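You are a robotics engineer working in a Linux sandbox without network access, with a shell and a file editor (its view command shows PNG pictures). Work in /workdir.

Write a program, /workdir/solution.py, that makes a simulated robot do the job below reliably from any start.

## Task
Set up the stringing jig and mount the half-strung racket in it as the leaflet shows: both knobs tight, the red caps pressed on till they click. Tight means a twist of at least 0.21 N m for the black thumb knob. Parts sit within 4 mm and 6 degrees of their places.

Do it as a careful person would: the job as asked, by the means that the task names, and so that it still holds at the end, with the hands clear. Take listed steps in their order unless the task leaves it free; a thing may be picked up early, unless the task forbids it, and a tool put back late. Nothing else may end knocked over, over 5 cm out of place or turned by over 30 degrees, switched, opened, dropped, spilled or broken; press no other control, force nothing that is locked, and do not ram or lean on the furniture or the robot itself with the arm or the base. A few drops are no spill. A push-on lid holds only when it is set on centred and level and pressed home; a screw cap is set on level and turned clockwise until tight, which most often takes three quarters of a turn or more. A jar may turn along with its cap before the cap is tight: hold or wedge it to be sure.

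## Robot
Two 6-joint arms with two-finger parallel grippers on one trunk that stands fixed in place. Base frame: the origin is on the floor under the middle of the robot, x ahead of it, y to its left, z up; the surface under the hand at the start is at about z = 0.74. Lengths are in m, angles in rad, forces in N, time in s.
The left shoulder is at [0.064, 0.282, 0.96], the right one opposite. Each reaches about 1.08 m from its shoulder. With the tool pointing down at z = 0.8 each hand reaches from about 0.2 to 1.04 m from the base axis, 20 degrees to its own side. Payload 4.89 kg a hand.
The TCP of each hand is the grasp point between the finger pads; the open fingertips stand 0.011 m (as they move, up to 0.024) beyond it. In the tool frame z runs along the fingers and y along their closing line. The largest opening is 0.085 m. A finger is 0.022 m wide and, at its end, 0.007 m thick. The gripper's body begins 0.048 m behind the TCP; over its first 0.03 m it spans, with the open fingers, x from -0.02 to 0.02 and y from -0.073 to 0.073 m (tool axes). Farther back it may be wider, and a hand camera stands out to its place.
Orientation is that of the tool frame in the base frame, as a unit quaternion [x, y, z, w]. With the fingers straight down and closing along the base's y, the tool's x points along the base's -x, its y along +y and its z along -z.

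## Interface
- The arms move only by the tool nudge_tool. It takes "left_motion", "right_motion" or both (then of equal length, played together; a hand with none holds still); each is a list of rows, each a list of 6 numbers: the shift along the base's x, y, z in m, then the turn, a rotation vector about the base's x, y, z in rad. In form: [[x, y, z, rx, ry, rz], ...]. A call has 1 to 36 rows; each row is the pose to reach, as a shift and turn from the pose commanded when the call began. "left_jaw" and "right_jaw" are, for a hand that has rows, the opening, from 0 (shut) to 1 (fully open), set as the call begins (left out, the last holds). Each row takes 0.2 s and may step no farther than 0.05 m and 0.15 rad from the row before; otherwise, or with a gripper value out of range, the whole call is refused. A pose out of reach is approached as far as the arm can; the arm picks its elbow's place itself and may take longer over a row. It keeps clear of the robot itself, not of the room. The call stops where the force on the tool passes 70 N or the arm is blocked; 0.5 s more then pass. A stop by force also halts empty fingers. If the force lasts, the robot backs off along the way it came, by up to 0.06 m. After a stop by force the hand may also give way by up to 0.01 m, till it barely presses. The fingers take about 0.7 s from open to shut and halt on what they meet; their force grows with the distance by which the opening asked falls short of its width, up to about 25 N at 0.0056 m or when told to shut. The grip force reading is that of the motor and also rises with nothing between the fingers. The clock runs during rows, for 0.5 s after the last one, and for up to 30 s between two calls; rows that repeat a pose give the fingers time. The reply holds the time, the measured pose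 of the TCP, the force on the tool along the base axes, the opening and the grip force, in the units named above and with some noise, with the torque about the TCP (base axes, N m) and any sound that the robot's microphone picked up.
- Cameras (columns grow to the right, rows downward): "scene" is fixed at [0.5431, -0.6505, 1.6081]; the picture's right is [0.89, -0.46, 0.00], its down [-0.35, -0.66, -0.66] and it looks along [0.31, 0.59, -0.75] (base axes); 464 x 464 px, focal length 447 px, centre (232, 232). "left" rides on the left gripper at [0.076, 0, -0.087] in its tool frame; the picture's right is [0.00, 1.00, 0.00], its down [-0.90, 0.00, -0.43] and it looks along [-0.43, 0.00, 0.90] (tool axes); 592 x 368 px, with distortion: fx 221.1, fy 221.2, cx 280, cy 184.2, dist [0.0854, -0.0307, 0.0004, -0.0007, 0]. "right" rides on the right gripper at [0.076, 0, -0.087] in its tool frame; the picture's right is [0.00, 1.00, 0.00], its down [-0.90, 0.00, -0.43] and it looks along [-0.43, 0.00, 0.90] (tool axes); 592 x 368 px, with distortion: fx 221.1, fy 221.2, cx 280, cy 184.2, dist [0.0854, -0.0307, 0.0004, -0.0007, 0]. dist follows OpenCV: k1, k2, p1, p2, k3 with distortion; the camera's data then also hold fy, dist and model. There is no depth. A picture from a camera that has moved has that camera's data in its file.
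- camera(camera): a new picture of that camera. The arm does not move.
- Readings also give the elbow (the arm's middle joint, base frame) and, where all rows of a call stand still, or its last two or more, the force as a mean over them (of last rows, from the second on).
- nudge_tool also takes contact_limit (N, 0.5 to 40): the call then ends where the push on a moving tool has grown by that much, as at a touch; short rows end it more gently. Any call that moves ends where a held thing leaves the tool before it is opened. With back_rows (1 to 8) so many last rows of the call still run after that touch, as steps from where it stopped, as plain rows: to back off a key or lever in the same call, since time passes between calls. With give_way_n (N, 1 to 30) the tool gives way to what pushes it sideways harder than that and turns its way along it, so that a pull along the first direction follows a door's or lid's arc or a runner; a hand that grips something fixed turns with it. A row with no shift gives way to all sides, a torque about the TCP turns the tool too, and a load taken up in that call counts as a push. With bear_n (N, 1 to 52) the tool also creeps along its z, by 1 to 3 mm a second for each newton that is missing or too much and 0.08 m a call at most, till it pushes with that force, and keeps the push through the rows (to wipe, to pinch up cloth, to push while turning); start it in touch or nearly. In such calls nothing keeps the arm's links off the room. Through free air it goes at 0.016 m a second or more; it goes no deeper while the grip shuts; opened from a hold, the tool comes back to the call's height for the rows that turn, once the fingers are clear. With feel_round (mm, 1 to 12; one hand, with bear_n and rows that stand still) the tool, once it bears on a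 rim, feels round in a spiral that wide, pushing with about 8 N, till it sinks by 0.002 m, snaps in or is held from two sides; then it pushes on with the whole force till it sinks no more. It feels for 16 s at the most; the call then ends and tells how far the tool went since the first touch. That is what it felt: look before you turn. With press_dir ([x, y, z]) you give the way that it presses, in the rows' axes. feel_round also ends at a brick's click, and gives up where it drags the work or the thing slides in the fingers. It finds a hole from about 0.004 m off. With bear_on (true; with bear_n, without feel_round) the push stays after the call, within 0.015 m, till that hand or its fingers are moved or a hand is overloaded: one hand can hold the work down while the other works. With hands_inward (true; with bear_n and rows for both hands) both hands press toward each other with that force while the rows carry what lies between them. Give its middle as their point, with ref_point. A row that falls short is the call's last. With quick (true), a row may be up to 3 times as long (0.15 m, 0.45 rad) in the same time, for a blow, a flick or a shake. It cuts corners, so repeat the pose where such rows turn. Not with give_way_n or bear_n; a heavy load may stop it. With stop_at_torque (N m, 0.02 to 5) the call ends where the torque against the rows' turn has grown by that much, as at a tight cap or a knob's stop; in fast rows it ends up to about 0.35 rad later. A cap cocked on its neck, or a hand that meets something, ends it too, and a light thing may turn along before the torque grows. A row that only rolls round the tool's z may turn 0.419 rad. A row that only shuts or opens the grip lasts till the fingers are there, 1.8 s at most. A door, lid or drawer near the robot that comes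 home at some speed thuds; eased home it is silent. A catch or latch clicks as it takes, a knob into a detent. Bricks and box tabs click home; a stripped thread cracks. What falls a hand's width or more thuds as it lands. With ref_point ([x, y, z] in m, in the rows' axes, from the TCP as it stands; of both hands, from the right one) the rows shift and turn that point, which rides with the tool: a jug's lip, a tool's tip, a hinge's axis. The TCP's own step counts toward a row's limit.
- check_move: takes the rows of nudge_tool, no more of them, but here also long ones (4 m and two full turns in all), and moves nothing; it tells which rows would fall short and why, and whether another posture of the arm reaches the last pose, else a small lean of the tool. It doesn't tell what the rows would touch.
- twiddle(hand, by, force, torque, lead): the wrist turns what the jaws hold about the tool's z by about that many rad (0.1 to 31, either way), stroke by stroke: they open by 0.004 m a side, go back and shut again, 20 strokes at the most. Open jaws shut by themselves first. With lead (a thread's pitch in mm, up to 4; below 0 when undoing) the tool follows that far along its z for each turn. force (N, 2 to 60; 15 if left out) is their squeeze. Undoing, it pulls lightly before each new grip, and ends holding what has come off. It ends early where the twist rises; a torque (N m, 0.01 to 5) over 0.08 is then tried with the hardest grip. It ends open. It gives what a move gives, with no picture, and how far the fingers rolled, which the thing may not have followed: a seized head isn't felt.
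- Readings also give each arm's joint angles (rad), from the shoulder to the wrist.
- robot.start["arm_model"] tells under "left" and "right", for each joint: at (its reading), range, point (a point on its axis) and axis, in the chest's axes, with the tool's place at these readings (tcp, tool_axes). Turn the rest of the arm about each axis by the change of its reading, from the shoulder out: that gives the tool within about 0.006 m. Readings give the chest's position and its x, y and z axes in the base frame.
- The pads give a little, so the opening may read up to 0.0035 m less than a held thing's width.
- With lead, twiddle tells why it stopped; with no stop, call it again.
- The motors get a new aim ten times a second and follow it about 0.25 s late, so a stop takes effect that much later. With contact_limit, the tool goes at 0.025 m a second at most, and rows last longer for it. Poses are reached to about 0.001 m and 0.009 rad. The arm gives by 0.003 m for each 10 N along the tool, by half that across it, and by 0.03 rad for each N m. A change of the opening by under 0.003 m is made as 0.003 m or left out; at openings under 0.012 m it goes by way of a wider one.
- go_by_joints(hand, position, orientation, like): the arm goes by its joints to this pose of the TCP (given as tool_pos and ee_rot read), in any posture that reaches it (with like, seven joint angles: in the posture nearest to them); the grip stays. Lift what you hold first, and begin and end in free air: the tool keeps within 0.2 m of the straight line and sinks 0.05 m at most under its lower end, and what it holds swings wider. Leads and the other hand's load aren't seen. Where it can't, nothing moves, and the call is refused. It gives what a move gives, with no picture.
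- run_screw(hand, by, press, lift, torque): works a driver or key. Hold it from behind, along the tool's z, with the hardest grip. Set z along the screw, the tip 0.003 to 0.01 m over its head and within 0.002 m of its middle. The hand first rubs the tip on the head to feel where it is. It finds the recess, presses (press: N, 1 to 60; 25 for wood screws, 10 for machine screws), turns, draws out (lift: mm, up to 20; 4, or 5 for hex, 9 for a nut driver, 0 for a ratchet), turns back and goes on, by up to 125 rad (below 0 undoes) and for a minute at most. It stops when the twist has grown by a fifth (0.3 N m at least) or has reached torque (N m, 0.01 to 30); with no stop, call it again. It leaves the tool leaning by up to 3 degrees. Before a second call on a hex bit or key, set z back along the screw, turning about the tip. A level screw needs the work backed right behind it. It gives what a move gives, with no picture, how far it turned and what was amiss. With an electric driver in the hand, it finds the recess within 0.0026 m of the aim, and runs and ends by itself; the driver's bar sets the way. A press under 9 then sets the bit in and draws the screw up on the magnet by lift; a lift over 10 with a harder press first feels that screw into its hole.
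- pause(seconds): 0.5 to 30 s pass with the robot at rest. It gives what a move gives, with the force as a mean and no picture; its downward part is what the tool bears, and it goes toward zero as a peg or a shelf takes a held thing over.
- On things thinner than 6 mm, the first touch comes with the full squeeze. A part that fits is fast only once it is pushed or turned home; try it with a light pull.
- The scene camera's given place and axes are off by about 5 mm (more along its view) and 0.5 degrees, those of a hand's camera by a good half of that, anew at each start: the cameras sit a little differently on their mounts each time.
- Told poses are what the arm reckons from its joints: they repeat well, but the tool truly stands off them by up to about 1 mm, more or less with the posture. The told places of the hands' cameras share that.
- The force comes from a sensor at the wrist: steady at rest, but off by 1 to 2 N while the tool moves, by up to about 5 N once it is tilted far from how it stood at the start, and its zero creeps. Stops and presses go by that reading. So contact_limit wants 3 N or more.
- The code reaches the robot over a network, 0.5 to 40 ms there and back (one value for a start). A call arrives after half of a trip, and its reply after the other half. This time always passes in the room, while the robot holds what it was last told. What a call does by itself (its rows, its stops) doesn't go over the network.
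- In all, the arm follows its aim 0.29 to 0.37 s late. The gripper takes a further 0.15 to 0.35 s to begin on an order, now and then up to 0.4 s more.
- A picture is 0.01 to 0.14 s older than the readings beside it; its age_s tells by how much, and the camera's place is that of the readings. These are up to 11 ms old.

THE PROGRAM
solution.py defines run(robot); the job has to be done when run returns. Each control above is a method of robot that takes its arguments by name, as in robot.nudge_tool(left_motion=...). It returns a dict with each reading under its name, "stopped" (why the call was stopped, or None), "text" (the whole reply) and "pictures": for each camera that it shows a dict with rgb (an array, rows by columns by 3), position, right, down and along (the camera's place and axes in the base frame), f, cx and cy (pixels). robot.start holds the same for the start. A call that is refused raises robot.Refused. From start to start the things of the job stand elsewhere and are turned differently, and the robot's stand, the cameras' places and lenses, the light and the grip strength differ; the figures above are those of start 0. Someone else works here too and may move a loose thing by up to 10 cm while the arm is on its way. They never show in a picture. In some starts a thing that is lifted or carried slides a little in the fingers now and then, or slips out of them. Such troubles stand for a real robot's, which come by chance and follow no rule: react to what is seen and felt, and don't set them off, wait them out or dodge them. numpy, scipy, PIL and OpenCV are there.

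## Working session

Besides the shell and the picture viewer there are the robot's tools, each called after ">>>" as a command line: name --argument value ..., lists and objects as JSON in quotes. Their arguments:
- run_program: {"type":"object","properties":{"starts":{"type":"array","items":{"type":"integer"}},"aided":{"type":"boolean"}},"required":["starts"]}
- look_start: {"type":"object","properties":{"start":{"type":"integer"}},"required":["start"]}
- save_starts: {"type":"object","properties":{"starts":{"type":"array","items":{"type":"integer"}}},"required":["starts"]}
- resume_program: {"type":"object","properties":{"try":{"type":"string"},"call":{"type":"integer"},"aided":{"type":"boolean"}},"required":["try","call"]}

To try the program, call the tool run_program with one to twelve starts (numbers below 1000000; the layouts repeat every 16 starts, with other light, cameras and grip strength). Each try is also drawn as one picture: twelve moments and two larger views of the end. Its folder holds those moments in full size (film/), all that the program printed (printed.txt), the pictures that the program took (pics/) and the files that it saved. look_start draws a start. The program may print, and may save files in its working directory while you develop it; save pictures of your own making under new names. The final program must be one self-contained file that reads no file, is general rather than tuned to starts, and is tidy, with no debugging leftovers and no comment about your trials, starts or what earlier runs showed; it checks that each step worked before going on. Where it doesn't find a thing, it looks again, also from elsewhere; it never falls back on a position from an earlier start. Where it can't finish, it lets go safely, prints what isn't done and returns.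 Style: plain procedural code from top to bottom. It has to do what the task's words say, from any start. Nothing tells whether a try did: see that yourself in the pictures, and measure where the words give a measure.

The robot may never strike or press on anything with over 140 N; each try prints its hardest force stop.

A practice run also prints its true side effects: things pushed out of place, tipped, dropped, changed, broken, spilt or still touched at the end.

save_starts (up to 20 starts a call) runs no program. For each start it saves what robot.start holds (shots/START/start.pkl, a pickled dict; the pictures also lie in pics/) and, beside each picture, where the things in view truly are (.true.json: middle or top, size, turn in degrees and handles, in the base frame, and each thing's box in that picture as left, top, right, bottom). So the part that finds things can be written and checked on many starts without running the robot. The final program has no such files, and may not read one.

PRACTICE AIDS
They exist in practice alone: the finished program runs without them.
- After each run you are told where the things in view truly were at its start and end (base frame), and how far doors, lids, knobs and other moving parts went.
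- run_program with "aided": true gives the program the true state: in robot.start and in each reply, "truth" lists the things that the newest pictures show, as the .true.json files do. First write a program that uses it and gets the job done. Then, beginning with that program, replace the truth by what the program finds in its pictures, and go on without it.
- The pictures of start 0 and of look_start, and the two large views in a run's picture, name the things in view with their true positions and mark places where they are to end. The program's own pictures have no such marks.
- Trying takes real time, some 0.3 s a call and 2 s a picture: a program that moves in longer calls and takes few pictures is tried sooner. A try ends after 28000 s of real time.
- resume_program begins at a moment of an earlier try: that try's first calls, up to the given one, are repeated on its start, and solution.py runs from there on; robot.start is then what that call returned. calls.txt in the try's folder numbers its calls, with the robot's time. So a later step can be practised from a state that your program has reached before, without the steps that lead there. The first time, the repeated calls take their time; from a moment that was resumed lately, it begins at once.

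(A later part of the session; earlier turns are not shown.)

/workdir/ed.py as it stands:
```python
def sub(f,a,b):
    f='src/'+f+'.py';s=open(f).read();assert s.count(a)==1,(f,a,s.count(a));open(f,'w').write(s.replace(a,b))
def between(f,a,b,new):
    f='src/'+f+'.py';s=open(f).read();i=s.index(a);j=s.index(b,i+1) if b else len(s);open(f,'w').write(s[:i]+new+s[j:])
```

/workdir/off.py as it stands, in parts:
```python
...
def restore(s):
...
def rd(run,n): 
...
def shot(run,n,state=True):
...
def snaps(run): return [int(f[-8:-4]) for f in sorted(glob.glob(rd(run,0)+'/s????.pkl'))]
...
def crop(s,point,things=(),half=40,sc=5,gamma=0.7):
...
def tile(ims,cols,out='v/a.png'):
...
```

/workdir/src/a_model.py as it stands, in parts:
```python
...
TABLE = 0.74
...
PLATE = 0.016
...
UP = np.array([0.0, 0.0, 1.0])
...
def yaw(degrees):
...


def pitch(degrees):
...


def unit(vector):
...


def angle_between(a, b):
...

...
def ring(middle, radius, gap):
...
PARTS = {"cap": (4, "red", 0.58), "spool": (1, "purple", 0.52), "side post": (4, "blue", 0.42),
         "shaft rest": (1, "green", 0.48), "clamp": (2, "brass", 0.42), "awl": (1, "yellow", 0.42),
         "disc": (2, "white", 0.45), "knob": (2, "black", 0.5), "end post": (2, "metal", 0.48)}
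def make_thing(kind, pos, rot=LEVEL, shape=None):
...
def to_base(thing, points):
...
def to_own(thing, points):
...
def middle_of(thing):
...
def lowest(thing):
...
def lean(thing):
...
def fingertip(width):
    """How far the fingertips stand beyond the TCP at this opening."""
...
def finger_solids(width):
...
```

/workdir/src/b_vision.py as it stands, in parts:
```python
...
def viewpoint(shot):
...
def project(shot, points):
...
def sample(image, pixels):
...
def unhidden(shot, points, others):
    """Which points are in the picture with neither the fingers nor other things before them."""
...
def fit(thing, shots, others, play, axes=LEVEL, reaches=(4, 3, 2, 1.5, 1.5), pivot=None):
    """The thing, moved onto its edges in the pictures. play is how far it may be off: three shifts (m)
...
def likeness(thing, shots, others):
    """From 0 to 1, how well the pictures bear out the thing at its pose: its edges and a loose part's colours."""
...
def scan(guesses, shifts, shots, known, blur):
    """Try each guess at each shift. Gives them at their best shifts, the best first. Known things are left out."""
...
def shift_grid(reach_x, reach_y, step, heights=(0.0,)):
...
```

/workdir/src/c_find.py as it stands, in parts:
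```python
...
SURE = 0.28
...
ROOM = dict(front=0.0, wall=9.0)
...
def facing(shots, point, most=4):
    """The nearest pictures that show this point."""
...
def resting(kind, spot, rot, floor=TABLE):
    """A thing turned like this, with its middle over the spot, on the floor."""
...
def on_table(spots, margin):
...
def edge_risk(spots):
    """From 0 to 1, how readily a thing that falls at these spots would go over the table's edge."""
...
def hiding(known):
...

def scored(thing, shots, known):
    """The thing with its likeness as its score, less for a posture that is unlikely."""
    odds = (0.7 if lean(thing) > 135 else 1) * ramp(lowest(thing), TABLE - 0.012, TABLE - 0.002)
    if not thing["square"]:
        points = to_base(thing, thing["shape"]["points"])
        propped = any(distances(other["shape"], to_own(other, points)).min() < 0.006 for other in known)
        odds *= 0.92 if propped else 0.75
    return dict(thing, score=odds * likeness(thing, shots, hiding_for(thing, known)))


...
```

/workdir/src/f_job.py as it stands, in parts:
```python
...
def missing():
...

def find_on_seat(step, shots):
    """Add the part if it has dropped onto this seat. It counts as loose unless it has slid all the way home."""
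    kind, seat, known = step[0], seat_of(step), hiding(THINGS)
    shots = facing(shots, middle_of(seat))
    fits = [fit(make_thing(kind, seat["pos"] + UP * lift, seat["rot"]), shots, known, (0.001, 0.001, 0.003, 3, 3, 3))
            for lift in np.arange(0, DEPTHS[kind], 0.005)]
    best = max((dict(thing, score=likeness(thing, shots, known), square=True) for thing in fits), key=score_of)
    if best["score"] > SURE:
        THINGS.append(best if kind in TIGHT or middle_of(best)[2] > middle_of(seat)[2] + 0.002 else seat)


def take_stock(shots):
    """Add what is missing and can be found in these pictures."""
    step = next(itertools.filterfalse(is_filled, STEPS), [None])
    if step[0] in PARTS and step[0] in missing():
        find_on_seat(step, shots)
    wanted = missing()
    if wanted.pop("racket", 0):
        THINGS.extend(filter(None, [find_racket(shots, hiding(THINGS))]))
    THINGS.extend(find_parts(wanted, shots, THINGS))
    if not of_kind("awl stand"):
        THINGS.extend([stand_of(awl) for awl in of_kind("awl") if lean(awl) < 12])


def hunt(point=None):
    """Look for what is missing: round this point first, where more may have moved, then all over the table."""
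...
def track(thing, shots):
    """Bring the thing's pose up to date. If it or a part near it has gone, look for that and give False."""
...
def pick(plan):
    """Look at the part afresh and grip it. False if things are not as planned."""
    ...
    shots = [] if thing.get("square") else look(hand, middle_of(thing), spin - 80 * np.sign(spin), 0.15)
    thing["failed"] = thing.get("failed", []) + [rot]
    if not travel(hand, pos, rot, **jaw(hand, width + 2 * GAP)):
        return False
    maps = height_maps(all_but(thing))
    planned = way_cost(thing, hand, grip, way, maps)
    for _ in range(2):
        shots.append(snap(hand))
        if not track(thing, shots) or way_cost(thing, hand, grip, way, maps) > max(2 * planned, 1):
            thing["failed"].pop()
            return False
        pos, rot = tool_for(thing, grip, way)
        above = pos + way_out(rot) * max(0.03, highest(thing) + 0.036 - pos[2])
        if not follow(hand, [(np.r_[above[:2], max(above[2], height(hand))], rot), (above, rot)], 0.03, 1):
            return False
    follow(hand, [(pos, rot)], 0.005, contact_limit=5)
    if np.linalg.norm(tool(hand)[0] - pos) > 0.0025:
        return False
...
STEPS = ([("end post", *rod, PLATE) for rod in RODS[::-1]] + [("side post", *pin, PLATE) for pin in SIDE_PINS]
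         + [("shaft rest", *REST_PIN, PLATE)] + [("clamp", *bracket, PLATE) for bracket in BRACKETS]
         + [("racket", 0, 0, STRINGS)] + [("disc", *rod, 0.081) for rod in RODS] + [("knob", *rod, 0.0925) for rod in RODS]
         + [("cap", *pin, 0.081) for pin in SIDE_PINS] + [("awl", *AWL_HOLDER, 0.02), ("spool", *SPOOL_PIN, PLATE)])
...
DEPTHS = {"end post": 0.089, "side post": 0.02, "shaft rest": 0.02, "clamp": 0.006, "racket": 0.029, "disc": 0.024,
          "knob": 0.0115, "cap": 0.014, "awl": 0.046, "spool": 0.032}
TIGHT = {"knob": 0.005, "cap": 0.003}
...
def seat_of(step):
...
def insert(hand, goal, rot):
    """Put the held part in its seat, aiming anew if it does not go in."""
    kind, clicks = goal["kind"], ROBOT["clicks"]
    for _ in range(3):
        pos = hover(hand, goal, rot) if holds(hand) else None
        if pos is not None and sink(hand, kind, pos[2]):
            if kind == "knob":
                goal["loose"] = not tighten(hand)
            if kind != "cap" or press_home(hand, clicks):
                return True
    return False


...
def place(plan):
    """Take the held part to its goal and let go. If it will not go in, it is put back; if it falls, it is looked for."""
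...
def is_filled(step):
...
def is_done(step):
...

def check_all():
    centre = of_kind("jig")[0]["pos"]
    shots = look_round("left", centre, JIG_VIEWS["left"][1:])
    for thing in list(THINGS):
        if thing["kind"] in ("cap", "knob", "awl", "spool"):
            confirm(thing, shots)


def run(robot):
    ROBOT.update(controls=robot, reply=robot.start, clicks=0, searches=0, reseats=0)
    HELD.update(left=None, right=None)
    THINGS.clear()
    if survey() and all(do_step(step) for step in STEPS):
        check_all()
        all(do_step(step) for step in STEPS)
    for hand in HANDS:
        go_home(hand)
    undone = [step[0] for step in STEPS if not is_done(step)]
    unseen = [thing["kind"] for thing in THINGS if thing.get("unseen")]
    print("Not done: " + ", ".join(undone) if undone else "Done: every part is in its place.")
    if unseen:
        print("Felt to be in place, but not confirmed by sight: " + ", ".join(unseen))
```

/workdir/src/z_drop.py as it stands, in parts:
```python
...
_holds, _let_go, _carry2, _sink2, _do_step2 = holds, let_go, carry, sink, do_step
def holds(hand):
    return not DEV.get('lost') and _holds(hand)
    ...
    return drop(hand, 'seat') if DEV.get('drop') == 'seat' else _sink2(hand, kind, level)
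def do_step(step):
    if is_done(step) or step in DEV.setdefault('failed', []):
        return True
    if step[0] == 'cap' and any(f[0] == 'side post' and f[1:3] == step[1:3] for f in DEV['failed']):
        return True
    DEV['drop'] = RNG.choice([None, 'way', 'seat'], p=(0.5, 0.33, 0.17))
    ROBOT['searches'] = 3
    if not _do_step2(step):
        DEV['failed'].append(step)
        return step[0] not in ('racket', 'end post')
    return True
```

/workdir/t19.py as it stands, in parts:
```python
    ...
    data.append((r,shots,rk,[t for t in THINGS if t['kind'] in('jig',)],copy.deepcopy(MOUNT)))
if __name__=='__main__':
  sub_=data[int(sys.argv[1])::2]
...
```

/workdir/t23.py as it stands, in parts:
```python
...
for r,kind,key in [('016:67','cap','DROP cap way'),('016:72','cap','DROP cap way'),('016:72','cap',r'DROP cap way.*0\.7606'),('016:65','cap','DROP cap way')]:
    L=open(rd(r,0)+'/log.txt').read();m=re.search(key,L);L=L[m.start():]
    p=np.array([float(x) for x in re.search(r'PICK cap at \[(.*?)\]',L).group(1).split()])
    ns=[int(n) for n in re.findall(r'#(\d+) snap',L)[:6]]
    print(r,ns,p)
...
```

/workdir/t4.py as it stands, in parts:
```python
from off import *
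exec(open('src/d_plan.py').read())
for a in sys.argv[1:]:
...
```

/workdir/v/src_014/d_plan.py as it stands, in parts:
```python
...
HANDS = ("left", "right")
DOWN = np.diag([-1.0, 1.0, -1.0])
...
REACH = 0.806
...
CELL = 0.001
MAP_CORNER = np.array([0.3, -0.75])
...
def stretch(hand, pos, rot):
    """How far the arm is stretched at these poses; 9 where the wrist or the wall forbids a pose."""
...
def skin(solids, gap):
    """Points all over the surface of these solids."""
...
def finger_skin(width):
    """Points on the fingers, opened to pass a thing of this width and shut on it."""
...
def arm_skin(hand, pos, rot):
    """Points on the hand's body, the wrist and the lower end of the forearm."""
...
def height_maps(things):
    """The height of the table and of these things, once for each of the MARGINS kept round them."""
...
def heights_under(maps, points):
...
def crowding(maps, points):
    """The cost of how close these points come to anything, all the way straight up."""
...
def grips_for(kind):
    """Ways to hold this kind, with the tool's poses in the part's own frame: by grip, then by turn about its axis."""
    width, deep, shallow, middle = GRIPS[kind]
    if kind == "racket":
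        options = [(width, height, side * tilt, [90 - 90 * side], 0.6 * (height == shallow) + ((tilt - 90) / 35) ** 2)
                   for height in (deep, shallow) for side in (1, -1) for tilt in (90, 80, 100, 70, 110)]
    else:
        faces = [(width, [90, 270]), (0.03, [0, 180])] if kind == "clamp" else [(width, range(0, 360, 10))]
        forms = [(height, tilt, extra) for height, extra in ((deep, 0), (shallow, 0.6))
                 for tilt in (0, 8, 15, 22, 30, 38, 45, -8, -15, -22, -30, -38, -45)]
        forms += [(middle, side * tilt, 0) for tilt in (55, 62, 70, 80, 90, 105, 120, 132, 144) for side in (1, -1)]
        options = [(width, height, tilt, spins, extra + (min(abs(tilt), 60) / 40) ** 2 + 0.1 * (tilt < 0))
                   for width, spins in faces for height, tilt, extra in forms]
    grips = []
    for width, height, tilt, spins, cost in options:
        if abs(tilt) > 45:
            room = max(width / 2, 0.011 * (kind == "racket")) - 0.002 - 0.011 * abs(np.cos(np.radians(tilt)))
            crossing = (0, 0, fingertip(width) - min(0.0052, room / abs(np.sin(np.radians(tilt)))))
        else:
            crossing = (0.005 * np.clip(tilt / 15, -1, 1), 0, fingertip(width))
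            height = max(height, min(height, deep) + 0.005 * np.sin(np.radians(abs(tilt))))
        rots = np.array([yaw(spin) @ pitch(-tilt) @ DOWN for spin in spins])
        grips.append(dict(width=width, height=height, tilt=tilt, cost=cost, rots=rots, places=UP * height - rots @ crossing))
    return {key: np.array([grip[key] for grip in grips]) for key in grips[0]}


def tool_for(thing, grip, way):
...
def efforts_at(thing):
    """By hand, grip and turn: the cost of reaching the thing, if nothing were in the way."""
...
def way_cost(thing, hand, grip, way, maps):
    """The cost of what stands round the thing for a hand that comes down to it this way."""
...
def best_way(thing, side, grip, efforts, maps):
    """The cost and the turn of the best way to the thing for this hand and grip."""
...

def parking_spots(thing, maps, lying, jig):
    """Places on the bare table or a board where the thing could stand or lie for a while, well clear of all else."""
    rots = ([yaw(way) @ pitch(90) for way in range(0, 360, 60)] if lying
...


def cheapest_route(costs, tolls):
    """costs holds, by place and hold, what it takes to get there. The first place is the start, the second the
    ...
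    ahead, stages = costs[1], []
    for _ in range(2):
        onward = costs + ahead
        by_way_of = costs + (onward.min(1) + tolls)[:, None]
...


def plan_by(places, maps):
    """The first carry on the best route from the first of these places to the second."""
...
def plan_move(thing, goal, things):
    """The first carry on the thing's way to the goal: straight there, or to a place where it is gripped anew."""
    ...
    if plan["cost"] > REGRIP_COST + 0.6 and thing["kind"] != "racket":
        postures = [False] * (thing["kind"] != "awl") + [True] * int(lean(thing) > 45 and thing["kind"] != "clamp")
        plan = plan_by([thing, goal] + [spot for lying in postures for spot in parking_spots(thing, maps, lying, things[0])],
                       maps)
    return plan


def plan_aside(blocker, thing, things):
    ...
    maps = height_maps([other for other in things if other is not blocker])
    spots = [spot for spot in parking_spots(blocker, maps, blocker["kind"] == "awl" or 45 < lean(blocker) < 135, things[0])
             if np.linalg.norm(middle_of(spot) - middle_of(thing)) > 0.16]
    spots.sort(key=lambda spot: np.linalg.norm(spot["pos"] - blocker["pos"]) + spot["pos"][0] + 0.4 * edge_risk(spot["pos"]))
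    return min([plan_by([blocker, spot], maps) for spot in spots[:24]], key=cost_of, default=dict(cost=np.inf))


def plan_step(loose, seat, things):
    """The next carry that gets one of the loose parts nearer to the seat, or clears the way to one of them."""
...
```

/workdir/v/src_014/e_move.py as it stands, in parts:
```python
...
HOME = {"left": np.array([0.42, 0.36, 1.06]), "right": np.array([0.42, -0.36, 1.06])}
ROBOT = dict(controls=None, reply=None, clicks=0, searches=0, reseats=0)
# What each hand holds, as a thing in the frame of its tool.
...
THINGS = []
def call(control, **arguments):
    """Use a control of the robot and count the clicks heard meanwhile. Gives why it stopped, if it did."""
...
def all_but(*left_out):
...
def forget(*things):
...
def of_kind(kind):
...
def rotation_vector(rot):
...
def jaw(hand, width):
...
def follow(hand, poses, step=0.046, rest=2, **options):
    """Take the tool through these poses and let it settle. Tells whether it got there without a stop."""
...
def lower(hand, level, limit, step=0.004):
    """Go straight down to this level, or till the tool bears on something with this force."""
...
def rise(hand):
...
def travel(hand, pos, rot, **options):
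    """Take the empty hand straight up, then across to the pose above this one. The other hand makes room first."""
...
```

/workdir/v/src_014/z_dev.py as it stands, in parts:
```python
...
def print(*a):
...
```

```bash
cd /workdir && cat > t24.py <<'E'
from off import *
import re
CASES={}
for r in ['016:65','016:67','016:72','016:75','016:77']:
    L=open(rd(r,0)+'/log.txt').read()
    for m in re.finditer(r"!! STEP FAILED (\(.*?\))",L):
        step=eval(m.group(1));n=int(re.findall(r'#(\d+) snap',L[:m.start()])[-1])
        cp=rd(r,0)+'/cp%02d.pkl'%(STEPS.index(step)+1)
        CASES[r,STEPS.index(step)]=(step,cp,n)
def load(key):
    step,cp,n=CASES[key];restore(pickle.load(open(cp,'rb')))
    return step,[t for t in of_kind(step[0]) if 'seat' not in t]
if __name__=='__main__':
  ims=[]
  for key in CASES:
    step,loose=load(key)
    for t in loose[:1]:
        maps=height_maps(all_but(t));eff=efforts_at(t);g=grips_for(t['kind'])
        C=np.array([[best_way(t,s,k,eff,maps)[0] for k in range(eff.shape[1])] for s in (0,1)])
        print(key,t['kind'],middle_of(t),'lean %.0f score %.2f'%(lean(t),t['score']),t['rot'][:,2],'reach',np.isfinite(eff.min(2)).sum(1),'free',[(HANDS[s][0],int(g['tilt'][k]),round(C[s,k],1)) for s,k in np.argwhere(np.isfinite(C))][:12])
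        H=maps[0];im=cv2.cvtColor(np.clip((H-0.72)*1800,0,255).astype(np.uint8),cv2.COLOR_GRAY2BGR)
        for c in t['shape']['corners']:
            cv2.polylines(im,[cv2.convexHull(np.round((to_base(t,c)[:,:2]-MAP_CORNER)/CELL).astype(np.int32)[:,::-1].copy())],True,(0,0,255),1)
        x,y=((middle_of(t)[:2]-MAP_CORNER)/CELL).astype(int)
        im=np.ascontiguousarray(im[x-150:x+150,y-150:y+150][::-1,::-1]);cv2.putText(im,'%s %s'%(key[0],t['kind']),(3,14),0,0.5,(255,255,0));ims.append(im)
  tile(ims,4)
E
python t24.py
```

```text
('016:65', 8) clamp [0.9005 0.0383 0.7692] lean 100 score 0.46 [-0.5226  0.835  -0.172 ] reach [20  0] free []
('016:67', 17) cap [0.7783 0.1799 0.7648] lean 0 score 0.68 [ 0. -0.  1.] reach [34 29] free [('l', 0, np.float64(3.5)), ('l', 8, np.float64(4.1)), ('l', 15, np.float64(5.0)), ('l', 22, np.float64(8.2)), ('l', 30, np.float64(4.5)), ('l', 38, np.float64(4.8)), ('l', 45, np.float64(3.4)), ('l', -8, np.float64(3.4)), ('l', -15, np.float64(3.6)), ('l', -22, np.float64(5.2)), ('l', -30, np.float64(4.5)), ('l', -38, np.float64(4.7))]
('016:67', 18) awl [0.9664 0.2584 0.7472] lean 90 score 0.52 [-0.9937 -0.112   0.    ] reach [28  0] free []
('016:72', 8) clamp [ 0.913  -0.001   0.7707] lean 108 score 0.55 [ 0.9515 -0.0405 -0.3051] reach [4 4] free []
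('016:72', 17) cap [ 0.7664 -0.1421  0.7489] lean 0 score 0.72 [ 0. -0.  1.] reach [32 34] free [('l', 8, np.float64(0.2)), ('l', 15, np.float64(0.2)), ('l', 22, np.float64(0.3)), ('l', 30, np.float64(0.5)), ('l', 38, np.float64(0.7)), ('l', 45, np.float64(1.0)), ('l', -8, np.float64(0.4)), ('l', -15, np.float64(0.4)), ('l', -22, np.float64(0.5)), ('l', -30, np.float64(0.7)), ('l', -38, np.float64(0.9)), ('l', -45, np.float64(1.2))]
('016:75', 1) end post [0.9053 0.104  0.7758] lean 90 score 0.62 [ 0.9733  0.2294 -0.    ] reach [10  6] free [('l', 90, np.float64(1.7)), ('l', -90, np.float64(1.9)), ('l', 105, np.float64(2.4)), ('l', -105, np.float64(2.7))]
('016:77', 5) side post [1.0032 0.0827 0.7537] lean 90 score 0.62 [0.0148 0.9999 0.    ] reach [16  0] free []
('016:77', 11) disc [0.8847 0.0585 0.8219] lean 180 score 0.41 [ 0.0071 -0.0042 -1.    ] reach [8 8] free []
('016:77', 13) knob [0.9323 0.1789 0.7676] lean 180 score 0.38 [ 0.  0. -1.] reach [8 5] free []
('016:77', 14) cap [0.8787 0.5482 0.7568] lean 0 score 0.65 [ 0. -0.  1.] reach [34  0] free [('l', 0, np.float64(0.2)), ('l', 8, np.float64(0.6)), ('l', 15, np.float64(0.8)), ('l', 22, np.float64(1.0)), ('l', 30, np.float64(0.5)), ('l', 38, np.float64(0.7)), ('l', 45, np.float64(1.0)), ('l', -8, np.float64(0.2)), ('l', -15, np.float64(0.3)), ('l', -22, np.float64(0.4)), ('l', -30, np.float64(0.6)), ('l', -38, np.float64(0.9))]
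('016:77', 18) awl [0.952  0.3707 0.7472] lean 90 score 0.50 [ 0.9996 -0.0277 -0.    ] reach [7 0] free []
```

View /workdir/v/a.png

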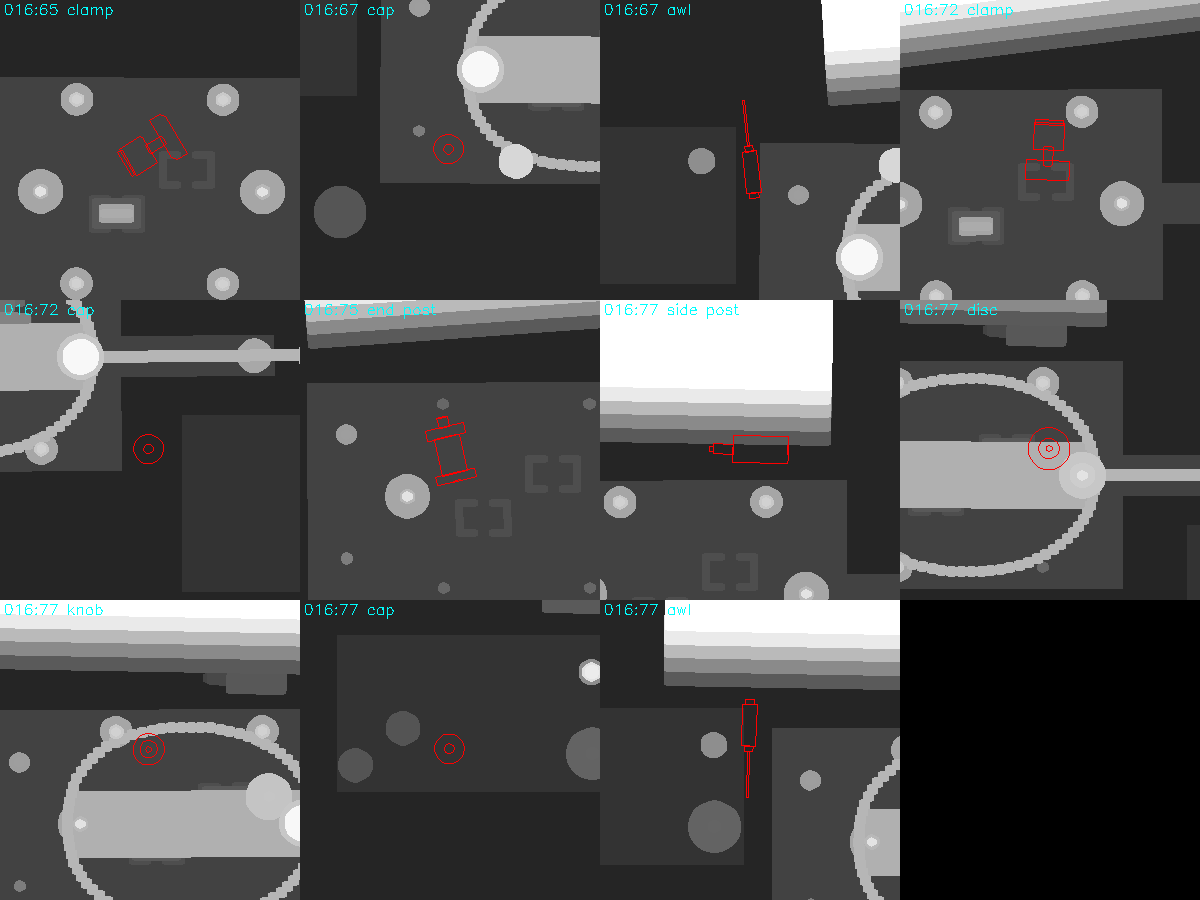

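```bash
cd /workdir && cat > t10.py <<'E'
from t24 import *
step,loose=load(('016:75',1));t=loose[0]
maps=height_maps(all_but(t));g=grips_for(t['kind'])
for lying in (True,False):
    sp=parking_spots(t,maps,lying,THINGS[0]);print(len(sp))
    for tilt in (55,62,70,80,90,105):
        k=int(np.argmax(g['tilt']==tilt))
        C=[min(best_way(p,s,k,efforts_at(p),maps)[0] for s in (0,1)) for p in sp[:60]]
        print(lying,tilt,np.isfinite(C).sum(),np.min(C))
print([np.round(middle_of(p)[:2],2) for p in parking_spots(t,maps,True,THINGS[0])[::6]])
print(ROOM)
ims=[]
for r,ns,p in [('016:77',[1255,1257,1259,1261],(0.797,0.308,0.775)),('016:66',snaps('016:66')[-3:],(0.795,0.208,0.775)),('016:77',[404,406,408,410],(0.885,0.058,0.823)),('016:77',[114,116,118,120],(0.966,0.06,0.807))]:
    for n in ns: ims.append(crop(shot(r,n),p,[],half=50,sc=3))
    if len(ns)==3: ims.append(ims[-1]*0)
tile(ims,4)
E
python t10.py
```

```text
36
True 55 15 1.320368938515296
True 62 24 1.3949847523159713
True 70 25 1.243623670447601
True 80 30 1.2054077441583548
True 90 34 1.1959613499496662
True 105 31 1.1620933288140944
42
False 55 42 1.3939204648983357
False 62 33 1.6948676970314094
False 70 9 1.8512140024740849
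False 80 0 inf
False 90 0 inf
False 105 0 inf
[array([ 0.67, -0.48]), array([ 0.76, -0.48]), array([ 0.93, -0.5 ]), array([ 0.93, -0.41]), array([ 0.94, -0.32]), array([ 0.94, -0.23])]
{'front': np.float64(0.5800000000000001), 'wall': np.float64(0.6280000000000012)}
```

View /workdir/v/a.png

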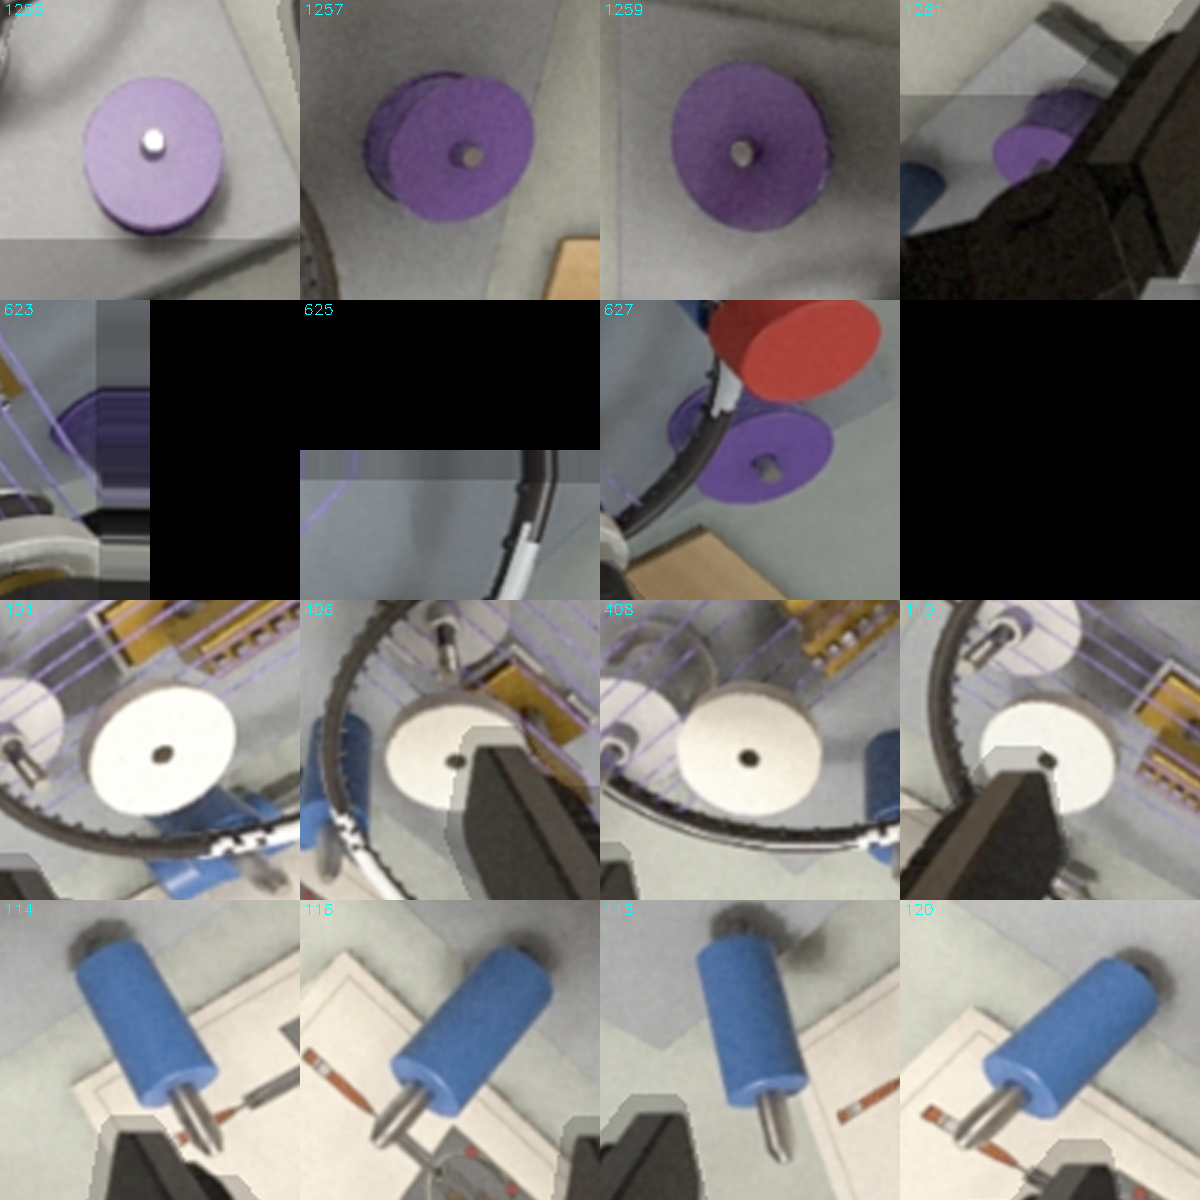

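```bash
cd /workdir && cat > t10.py <<'E'
from t24 import *
step,loose=load(('016:75',1));t=loose[0]
t0=time.time();p=plan_move(t,seat_of(step),THINGS);print(p['cost'],time.time()-t0)
maps=height_maps(all_but(t));g=grips_for(t['kind']);seat=seat_of(step);eff=efforts_at(seat)
print([(HANDS[s][0],int(g['tilt'][k]),round(float(best_way(seat,s,k,eff,maps)[0]),1)) for s in (0,1) for k in range(len(g['tilt']))])
for lying in (True,False):
    sp=parking_spots(t,maps,lying,THINGS[0]);print(len(sp))
    for tilt in (55,62,70,80,90,105):
        k=int(np.argmax(g['tilt']==tilt))
        print(lying,tilt,[np.isfinite([best_way(p,s,k,efforts_at(p),maps)[0] for p in sp]).sum() for s in (0,1)])
E
python t10.py
```

```text
inf 1.4480605125427246
[('l', 0, inf), ('l', 8, inf), ('l', 15, 0.3), ('l', 22, 0.2), ('l', 30, 0.4), ('l', 38, 0.7), ('l', 45, 0.9), ('l', -8, inf), ('l', -15, 0.6), ('l', -22, 0.5), ('l', -30, 0.7), ('l', -38, 0.9), ('l', -45, 1.2), ('l', 0, inf), ('l', 8, inf), ('l', 15, 0.6), ('l', 22, 0.5), ('l', 30, 0.7), ('l', 38, 1.0), ('l', 45, 1.2), ('l', -8, inf), ('l', -15, 0.9), ('l', -22, 0.8), ('l', -30, 1.0), ('l', -38, 1.2), ('l', -45, 1.5), ('l', 55, 1.4), ('l', -55, 1.6), ('l', 62, 1.7), ('l', -62, 2.0), ('l', 70, inf), ('l', -70, inf), ('l', 80, inf), ('l', -80, inf), ('l', 90, inf), ('l', -90, inf), ('l', 105, inf), ('l', -105, inf), ('l', 120, inf), ('l', -120, inf), ('l', 132, inf), ('l', -132, inf), ('l', 144, inf), ('l', -144, inf), ('r', 0, 0.1), ('r', 8, 0.0), ('r', 15, 0.1), ('r', 22, 0.2), ('r', 30, 0.4), ('r', 38, 0.7), ('r', 45, 0.9), ('r', -8, 0.3), ('r', -15, 0.3), ('r', -22, 0.4), ('r', -30, 0.6), ('r', -38, 0.9), ('r', -45, 1.1), ('r', 0, 0.4), ('r', 8, 0.3), ('r', 15, 0.4), ('r', 22, 0.5), ('r', 30, 0.7), ('r', 38, 1.0), ('r', 45, 1.2), ('r', -8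, 0.6), ('r', -15, 0.6), ('r', -22, 0.7), ('r', -30, 0.9), ('r', -38, 1.2), ('r', -45, 1.4), ('r', 55, 1.4), ('r', -55, 1.6), ('r', 62, 1.8), ('r', -62, 2.0), ('r', 70, inf), ('r', -70, inf), ('r', 80, inf), ('r', -80, inf), ('r', 90, inf), ('r', -90, inf), ('r', 105, inf), ('r', -105, inf), ('r', 120, inf), ('r', -120, inf), ('r', 132, inf), ('r', -132, inf), ('r', 144, inf), ('r', -144, inf)]
36
True 55 [np.int64(0), np.int64(15)]
True 62 [np.int64(0), np.int64(24)]
True 70 [np.int64(0), np.int64(25)]
True 80 [np.int64(0), np.int64(30)]
True 90 [np.int64(0), np.int64(34)]
True 105 [np.int64(0), np.int64(31)]
42
False 55 [np.int64(19), np.int64(36)]
False 62 [np.int64(15), np.int64(28)]
False 70 [np.int64(6), np.int64(8)]
False 80 [np.int64(0), np.int64(0)]
False 90 [np.int64(0), np.int64(0)]
False 105 [np.int64(0), np.int64(0)]
```

```bash
cd /workdir && python - <<'E'
from ed import *
# --- which end of a cap
sub('c_find','''def scored(thing, shots, known):
    """The thing with its likeness as its score, less for a posture that is unlikely."""
''','''def bore_shown(cap, shots, known):
    """How plainly the pictures that face the cap's foot show its bore; below zero if they show a plain face."""
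    rings = [to_base(cap, ring(0 * UP, radius, 0.002)[0]) for radius in (0.0025, 0.01)]
    total = 0
    for shot in shots:
        frontal = unit(cap["pos"] - viewpoint(shot)[0]) @ cap["rot"][:, 2]
        if frontal > 0.2 and unhidden(shot, rings[0], hiding(known)).all():
            inner, outer = (np.median(sample(shot["image"][..., 0], project(shot, points))) + 6 for points in rings)
            total += frontal * (np.clip(np.log(outer / inner), 0, 0.5) - 0.2)
    return total


def turned_over(thing):
    rot = thing["rot"] @ pitch(180)
    return dict(thing, pos=middle_of(thing) - rot @ thing["shape"]["middle"], rot=rot)


def scored(thing, shots, known):
    """The thing with its likeness as its score, less for a posture that is unlikely. Only its bore tells a cap's ends apart."""
    if thing["kind"] == "cap":
        thing = max(thing, turned_over(thing), key=lambda cap: bore_shown(cap, shots, known))
''')
# --- seats
between('f_job','def find_on_seat','    wanted = missing()','''def find_on_seat(step, shots):
    """Add the part if it has dropped onto this seat. It counts as loose unless it has slid all the way home."""
    kind, seat, known = step[0], seat_of(step), hiding(THINGS)
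    shots, rim = facing(shots, middle_of(seat)), seat["pos"] + UP * DEPTHS[kind]
    guesses = [make_thing(kind, seat["pos"] + UP * lift, seat["rot"]) for lift in np.arange(0, DEPTHS[kind], 0.005)]
    askew = [yaw(way) @ pitch(tip) @ yaw(-way) @ seat["rot"] for way in range(0, 360, 15) for tip in (8, 16, 24, 32)]
    guesses += scan([make_thing(kind, rim, rot) for rot in askew], shift_grid(0.004, 0.004, 0.002, (-0.008, -0.004, 0)),
                    shots, [], 2)[:3]
    fits = [fit(guess, shots, known, (0.001, 0.001, 0.003, 4, 4, 4)) for guess in guesses]
    best = max((dict(thing, score=likeness(thing, shots, known), square=False) for thing in fits), key=score_of)
    if best["score"] > SURE:
        home = kind not in TIGHT and middle_of(best)[2] < middle_of(seat)[2] + 0.002 and lean(best) < 5
        THINGS.append(seat if home else best)


def take_stock(shots):
    """Add what is missing and can be found in these pictures."""
    step = ROBOT["step"]
    if step and step[0] in PARTS and step[0] in missing() and not is_filled(step):
        find_on_seat(step, shots)
''')
sub('e_move','reply=None, clicks=0,','reply=None, step=None, clicks=0,')
sub('f_job','reply=robot.start, clicks=0,','reply=robot.start, step=None, clicks=0,')
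# --- grips
sub('d_plan','''for side in (1, -1)]
        options = [(width, height, tilt, spins''','''for side in (1, -1)]
        forms += [(deep, tilt, 0.6) for tilt in (160, 180, -160)]
        options = [(width, height, tilt, spins''')
sub('d_plan','''            room = max(width / 2, 0.011 * (kind == "racket")) - 0.002 - 0.011 * abs(np.cos(np.radians(tilt)))
            crossing = (0, 0, fingertip(width) - min(0.0052, room / abs(np.sin(np.radians(tilt)))))
''','''            half = {"racket": 0.011, "clamp": 0.0225 - width / 2}.get(kind, width / 2)
            room = half - 0.002 - 0.011 * abs(np.cos(np.radians(tilt)))
            crossing = (0, 0, fingertip(width) - min(0.0052, room / max(abs(np.sin(np.radians(tilt))), 0.5)))
''')
between('d_plan','def parking_spots','def cheapest_route','''def parking_postures(thing):
    """Upright; for a thing that is not, also lying or on its head."""
    kind = thing["kind"]
    upright = [yaw(spin) for spin in {"awl": (), "clamp": (0, 90)}.get(kind, (0,))]
    lying = [yaw(way) @ pitch(97 if kind == "clamp" else 90) for way in range(0, 360, 60)]
    return upright + lying * int(lean(thing) > 45 or kind == "awl") + [pitch(180)] * int(lean(thing) > 135)


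def parking_spots(thing, maps, jig):
    """Places on level ground where the thing could stand or lie for a while, well clear of all else."""
    pool = np.ones((7, 7))
    high, low = cv2.dilate(maps[0], pool)[::6, ::6], cv2.erode(maps[0], pool)[::6, ::6]
    places = []
    for rot in parking_postures(thing):
        lying = abs(rot[2, 2]) < 0.5
        shadow = to_base(resting(thing["kind"], 0 * UP, rot), np.vstack(thing["shape"]["corners"]))[:, 1::-1]
        cells = np.round(shadow / (6 * CELL)).astype(np.int32) + 12
        footprint = cv2.dilate(cv2.fillConvexPoly(np.zeros((25, 25), np.uint8), cv2.convexHull(cells.copy()), 1), pool[:3, :3])
        level = (cv2.dilate(high, footprint) - cv2.erode(low, footprint) < 0.001) & (high < TABLE + PLATE + 0.002)
        spots = np.column_stack([np.argwhere(level) * 6 * CELL + MAP_CORNER, np.round(high[level] - 0.0008, 3)])
        across, along, up = to_own(jig, spots).T
        spots = spots[on_table(spots, 0.08 if lying else 0.045) & (across < 0.14) & (along > -0.55)
                      & ((abs(across) > 0.07) | (along > 0)) & ((up < PLATE - 0.002) | lying)]
        while len(spots):
            places.append(resting(thing["kind"], spots[0], rot, spots[0, 2]))
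            spots = spots[np.linalg.norm(spots - spots[0], axis=1) > (0.08 if lying else 0.045)]
    return places


''')
sub('d_plan','    for _ in range(2):\n        onward','    for _ in range(3):\n        onward')
sub('d_plan','''        postures = [False] * (thing["kind"] != "awl") + [True] * int(lean(thing) > 45 and thing["kind"] != "clamp")
        plan = plan_by([thing, goal] + [spot for lying in postures for spot in parking_spots(thing, maps, lying, things[0])],
                       maps)
''','''        plan = plan_by([thing, goal] + parking_spots(thing, maps, things[0]), maps)
''')
sub('d_plan','''    spots = [spot for spot in parking_spots(blocker, maps, blocker["kind"] == "awl" or 45 < lean(blocker) < 135, things[0])
             if np.linalg.norm(middle_of(spot) - middle_of(thing)) > 0.16]
''','''    spots = [spot for spot in parking_spots(blocker, maps, things[0])
             if np.linalg.norm(middle_of(spot) - middle_of(thing)) > 0.16
             and (blocker["kind"] == "awl" or abs(lean(spot) - lean(blocker)) < 45)]
''')
s=open('src/d_plan.py').read()
s+='''

def can_grip(thing, maps):
    efforts = efforts_at(thing)
    return any(best_way(thing, side, grip, efforts, maps)[0] < 4 for side, grip in np.argwhere(efforts.min(2) < 4))


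def plan_slide(thing, things):
    """A short slide under the tips of the shut fingers, to where the thing can be gripped."""
    shape, maps = thing["shape"], height_maps([other for other in things if other is not thing])
    body = (shape["high"] - shape["low"]).prod(1).argmax()
    spine = to_base(thing, (shape["low"] + shape["high"]) / 2)
    top = np.r_[spine[body, :2], to_base(thing, shape["corners"][body])[:, 2].max()]
    spine = spine[shape["colours"] != "hole"]
    rots = np.array([yaw(way) @ pitch(tip) @ yaw(spin) @ DOWN for tip in (0, 12, 24, 36)
                     for way in range(0, 360 if tip else 1, 30) for spin in range(0, 360, 90 if tip else 30)])
    fingers = skin(finger_solids(0), 0.004)
    places = top - fingertip(0) * rots[:, :, 2] - UP * 0.011 * rots[:, 2, 0, None] * rots[:, 2, 0, None] * 0
    for shift in (yaw(way)[0] * length for length in np.arange(0.03, 0.2, 0.02) for way in range(0, 360, 15)):
        stations = np.linspace(0 * shift, shift, int(np.linalg.norm(shift) / 0.008) + 2)
        swept = (spine + stations[:, None]).reshape(-1, 3)
        if (heights_under(maps[0], swept) > swept[:, 2]).any() or edge_risk(top + shift) > 0.7:
            continue
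        if not can_grip(dict(thing, pos=thing["pos"] + 0.8 * shift), maps):
            continue
        for hand, (pos, rot) in itertools.product(HANDS, zip(places, rots)):
            if max(stretch(hand, pos + UP * 0.12, rot), stretch(hand, pos + shift, rot)) < REACH:
                points = np.vstack([fingers @ rot.T + pos, arm_skin(hand, pos, rot)])
                if all(crowding(maps, points + station) < np.inf for station in stations):
                    return dict(thing=thing, hand=hand, pos=pos, rot=rot, shift=shift)
    return None
'''
s=s.replace(''' - UP * 0.011 * rots[:, 2, 0, None] * rots[:, 2, 0, None] * 0''',''' + UP * 0.004 * np.linalg.norm(rots[:, 2, :2], axis=1)[:, None]''')
open('src/d_plan.py','w').write(s)
sub('f_job','''def holds(hand):''','''def slide(plan):
    """Draw a part along under the shut fingertips, and look where it has ended up."""
    hand, pos, rot, shift = plan["hand"], plan["pos"], plan["rot"], plan["shift"]
    if travel(hand, pos, rot, **jaw(hand, 0)) and follow(hand, [(pos + 0.012 * UP, rot)], 0.02):
        if not lower(hand, pos[2] - 0.008, 3, 0.002):
            rows = np.linspace(0 * shift, shift, int(np.linalg.norm(shift) / 0.005) + 2)
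            call("nudge_tool", bear_n=5, press_dir=[0, 0, -1], **{hand + "_motion": np.hstack([rows, 0 * rows])[-36:].tolist()})
    rise(hand)
    forget(plan["thing"])
    hunt(middle_of(plan["thing"]) + shift)


def holds(hand):''')
between('f_job','def do_step','def check_all','''def do_step(step):
    ROBOT["step"] = step
    for _ in range(14):
        if is_filled(step):
            break
        loose = [thing for thing in of_kind(step[0]) if "seat" not in thing]
        plan = plan_step(loose, seat_of(step), THINGS) if loose else dict(cost=np.inf)
        if plan["cost"] < np.inf:
            if pick(plan):
                place(plan)
            continue
        ROBOT["searches"] += 1
        if ROBOT["searches"] > 6:
            break
        plan = plan_slide(loose[0], THINGS) if loose and step[0] in PARTS else None
        if plan:
            slide(plan)
        else:
            forget(*loose)
            hunt(middle_of(loose[0]) if loose else None)
    return is_done(step)


''')
sub('f_job','''        if not track(thing, shots) or way_cost(thing, hand, grip, way, maps) > max(2 * planned, 1):
''','''        if (not track(thing, shots) or way_cost(thing, hand, grip, way, maps) > max(2 * planned, 1)
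                or np.linalg.norm(rotation_vector(tool_for(thing, grip, way)[1] @ rot.T)) > 0.6):
''')
E
cat > t25.py <<'E'
from t24 import *
def show(p):
    g=grips_for(p['thing']['kind']);return '%s%s%d/w%.0f %.1f ->%s'%('*'*(p['thing']['kind']!=KIND),p['hand'][0].upper(),g['tilt'][p['grip']],1000*g['width'][p['grip']],p['cost'],'seat' if 'seat' in p['goal'] else 'l%.0f@%.2f,%.2f,%.3f'%(lean(p['goal']),*middle_of(p['goal'])[:2],lowest(p['goal'])))
keys=list(CASES)[int(sys.argv[1])::2]
for key in keys:
    step,loose=load(key);KIND=step[0]
    if not loose: continue
    if step[0]=='cap':
        if key[0]=='016:77': continue
        loose[0].update(turned_over(loose[0]));loose[0].pop('failed',0)
    out=[];t0=time.time()
    for k in range(7):
        p=plan_step(loose,seat_of(step),THINGS)
        if p['cost']==np.inf:
            s=plan_slide(loose[0],THINGS)
            if not s: out.append('FAIL');break
            out.append('slide %s %s slant %.0f'%(s['hand'],s['shift'].round(3),angle_between(s['rot'][:,2],-UP)));loose[0]['pos']=loose[0]['pos']+s['shift'];continue
        out.append(show(p));p['thing'].update(p['goal'])
        if 'seat' in p['goal']: break
    print(key,KIND,'%.0fs'%(time.time()-t0),' | '.join(out),flush=True)
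E
(timeout 550 python t25.py 0 > v/d1.txt 2>&1 & timeout 550 python t25.py 1 > v/d2.txt 2>&1; wait; cat v/d1.txt v/d2.txt)
```

```text
('016:65', 8) clamp 15s slide left [ 0.087 -0.023  0.   ] slant 36 | slide left [0.039 0.145 0.   ] slant 36 | slide left [-0.008 -0.029  0.   ] slant 36 | L62/w30 5.6 ->l0@0.76,-0.24,0.748 | R8/w30 0.4 ->seat
('016:67', 18) awl 8s slide left [0.09 0.   0.  ] slant 24 | L-62/w15 3.6 ->seat
('016:72', 17) cap 9s R160/w30 7.4 ->l90@0.67,0.27,0.740 | L38/w30 1.7 ->seat
('016:77', 5) side post 5s FAIL
('016:77', 13) knob 28s FAIL
('016:77', 18) awl 6s FAIL
('016:67', 17) cap 15s L160/w30 9.1 ->l90@0.67,0.43,0.740 | L30/w30 1.6 ->seat
('016:72', 8) clamp 8s slide left [-0.008 -0.029  0.   ] slant 12 | R120/w30 8.6 ->l97@0.74,-0.28,0.748 | R55/w30 4.3 ->l0@0.77,-0.27,0.748 | R8/w30 0.4 ->seat
('016:75', 1) end post 3s L90/w40 5.9 ->l90@0.79,0.01,0.756 | L30/w40 1.6 ->seat
('016:77', 11) disc 60s L180/w42 12.9 ->l180@0.76,0.40,0.740 | L160/w42 7.2 ->l90@0.67,0.46,0.740 | L30/w42 1.8 ->seat
```

```bash
cd /workdir && cat > t10.py <<'E'
from t24 import *
for key in [('016:65',8),('016:72',8)]:
    step,loose=load(key);t=loose[0]
    maps=height_maps(all_but(t));g=grips_for(t['kind']);eff=efforts_at(t)
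    print(key,t['rot'].round(2),lowest(t))
    for s,k,w in np.argwhere(np.isfinite(eff)):
        pos,rot=tool_for(t,k,w);F=finger_skin(g['width'][k])@rot.T+pos;A=arm_skin(HANDS[s],pos,rot)
        d=heights_under(maps[0],F)-F[:,2];a=heights_under(maps[0],A)-A[:,2]
        print(HANDS[s],g['tilt'][k],g['width'][k],w,'slant %.0f'%angle_between(rot[:,2],-UP),'fingers %.1f at %s'%(1000*d.max(),((F[d.argmax()]-pos)@rot*1000).round()),'map %.3f'%heights_under(maps[0],F)[d.argmax()],'arm %.0f'%(1000*a.max()))
E
python t10.py
```

```text
('016:65', 8) [[-0.07 -0.85 -0.52]
 [-0.24 -0.49  0.84]
 [-0.97  0.18 -0.17]] 0.755593168752174
left 30 0.03 0 slant 70 fingers 69.8 at [-20. -19. -82.] map 0.846 arm 102
left 38 0.03 0 slant 63 fingers 54.0 at [-20. -13. -82.] map 0.846 arm 79
left 45 0.03 0 slant 56 fingers 38.2 at [-20.  46. -13.] map 0.816 arm 71
left -30 0.03 1 slant 70 fingers 69.8 at [ 20.  19. -82.] map 0.846 arm 105
left -38 0.03 1 slant 63 fingers 54.0 at [ 20.  13. -82.] map 0.846 arm 82
left -45 0.03 1 slant 56 fingers 38.2 at [ 20. -46. -13.] map 0.816 arm 69
left 30 0.03 0 slant 70 fingers 73.1 at [-20. -19. -75.] map 0.846 arm 89
left 38 0.03 0 slant 63 fingers 58.2 at [-20. -13. -75.] map 0.846 arm 74
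left 45 0.03 0 slant 56 fingers 42.7 at [-20. -13. -82.] map 0.846 arm 63
left -30 0.03 1 slant 70 fingers 73.1 at [ 20.  19. -75.] map 0.846 arm 92
left -38 0.03 1 slant 63 fingers 58.2 at [ 20.  13. -75.] map 0.846 arm 69
left -45 0.03 1 slant 56 fingers 42.7 at [ 20.  13. -82.] map 0.846 arm 63
left 55 0.03 0 slant 46 fingers 27.8 at [-19.  46. -13.] map 0.816 arm 43
left -55 0.03 1 slant 46 fingers 27.8 at [ 19. -46. -13.] map 0.816 arm 46
left 62 0.03 0 slant 39 fingers 24.1 at [-20.  46. -13.] map 0.816 arm 37
left -62 0.03 1 slant 39 fingers 24.1 at [ 19. -46. -13.] map 0.816 arm 39
left 70 0.03 0 slant 32 fingers 20.3 at [-19.  46. -13.] map 0.816 arm 31
left -70 0.03 1 slant 32 fingers 20.3 at [ 19. -46. -13.] map 0.816 arm 30
left 80 0.03 0 slant 23 fingers 20.0 at [  0. -71. -48.] map 0.836 arm 8
left -80 0.03 1 slant 23 fingers 20.0 at [ -0.  71. -48.] map 0.836 arm 16
('016:72', 8) [[-0.3   0.04  0.95]
 [ 0.01  1.   -0.04]
 [-0.95 -0.   -0.31]] 0.7566186904758546
left 132 0.03 0 slant 24 fingers 38.8 at [-11. -26.  23.] map 0.812 arm -61
left -132 0.03 1 slant 24 fingers 38.8 at [11. 26. 23.] map 0.812 arm -72
left 144 0.03 0 slant 36 fingers 23.9 at [ 20. -71. -55.] map 0.847 arm -35
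left -144 0.03 1 slant 36 fingers 23.9 at [-20.  71. -55.] map 0.847 arm -55
left 160 0.03 0 slant 52 fingers 16.3 at [-13. -71. -48.] map 0.847 arm -0
left 180 0.03 0 slant 72 fingers 39.8 at [ 20.  71. -48.] map 0.816 arm 59
left -160 0.03 1 slant 52 fingers 16.3 at [ 13.  71. -48.] map 0.847 arm 10
right 132 0.03 0 slant 24 fingers 38.8 at [-11. -26.  23.] map 0.812 arm -61
right -132 0.03 1 slant 24 fingers 38.8 at [11. 26. 23.] map 0.812 arm -72
right 144 0.03 0 slant 36 fingers 23.9 at [ 20. -71. -55.] map 0.847 arm -35
right -144 0.03 1 slant 36 fingers 23.9 at [-20.  71. -55.] map 0.847 arm -55
right 160 0.03 0 slant 52 fingers 16.3 at [-13. -71. -48.] map 0.847 arm -0
right 180 0.03 0 slant 72 fingers 39.8 at [ 20.  71. -48.] map 0.816 arm 71
right -160 0.03 1 slant 52 fingers 16.3 at [ 13.  71. -48.] map 0.847 arm 10
```

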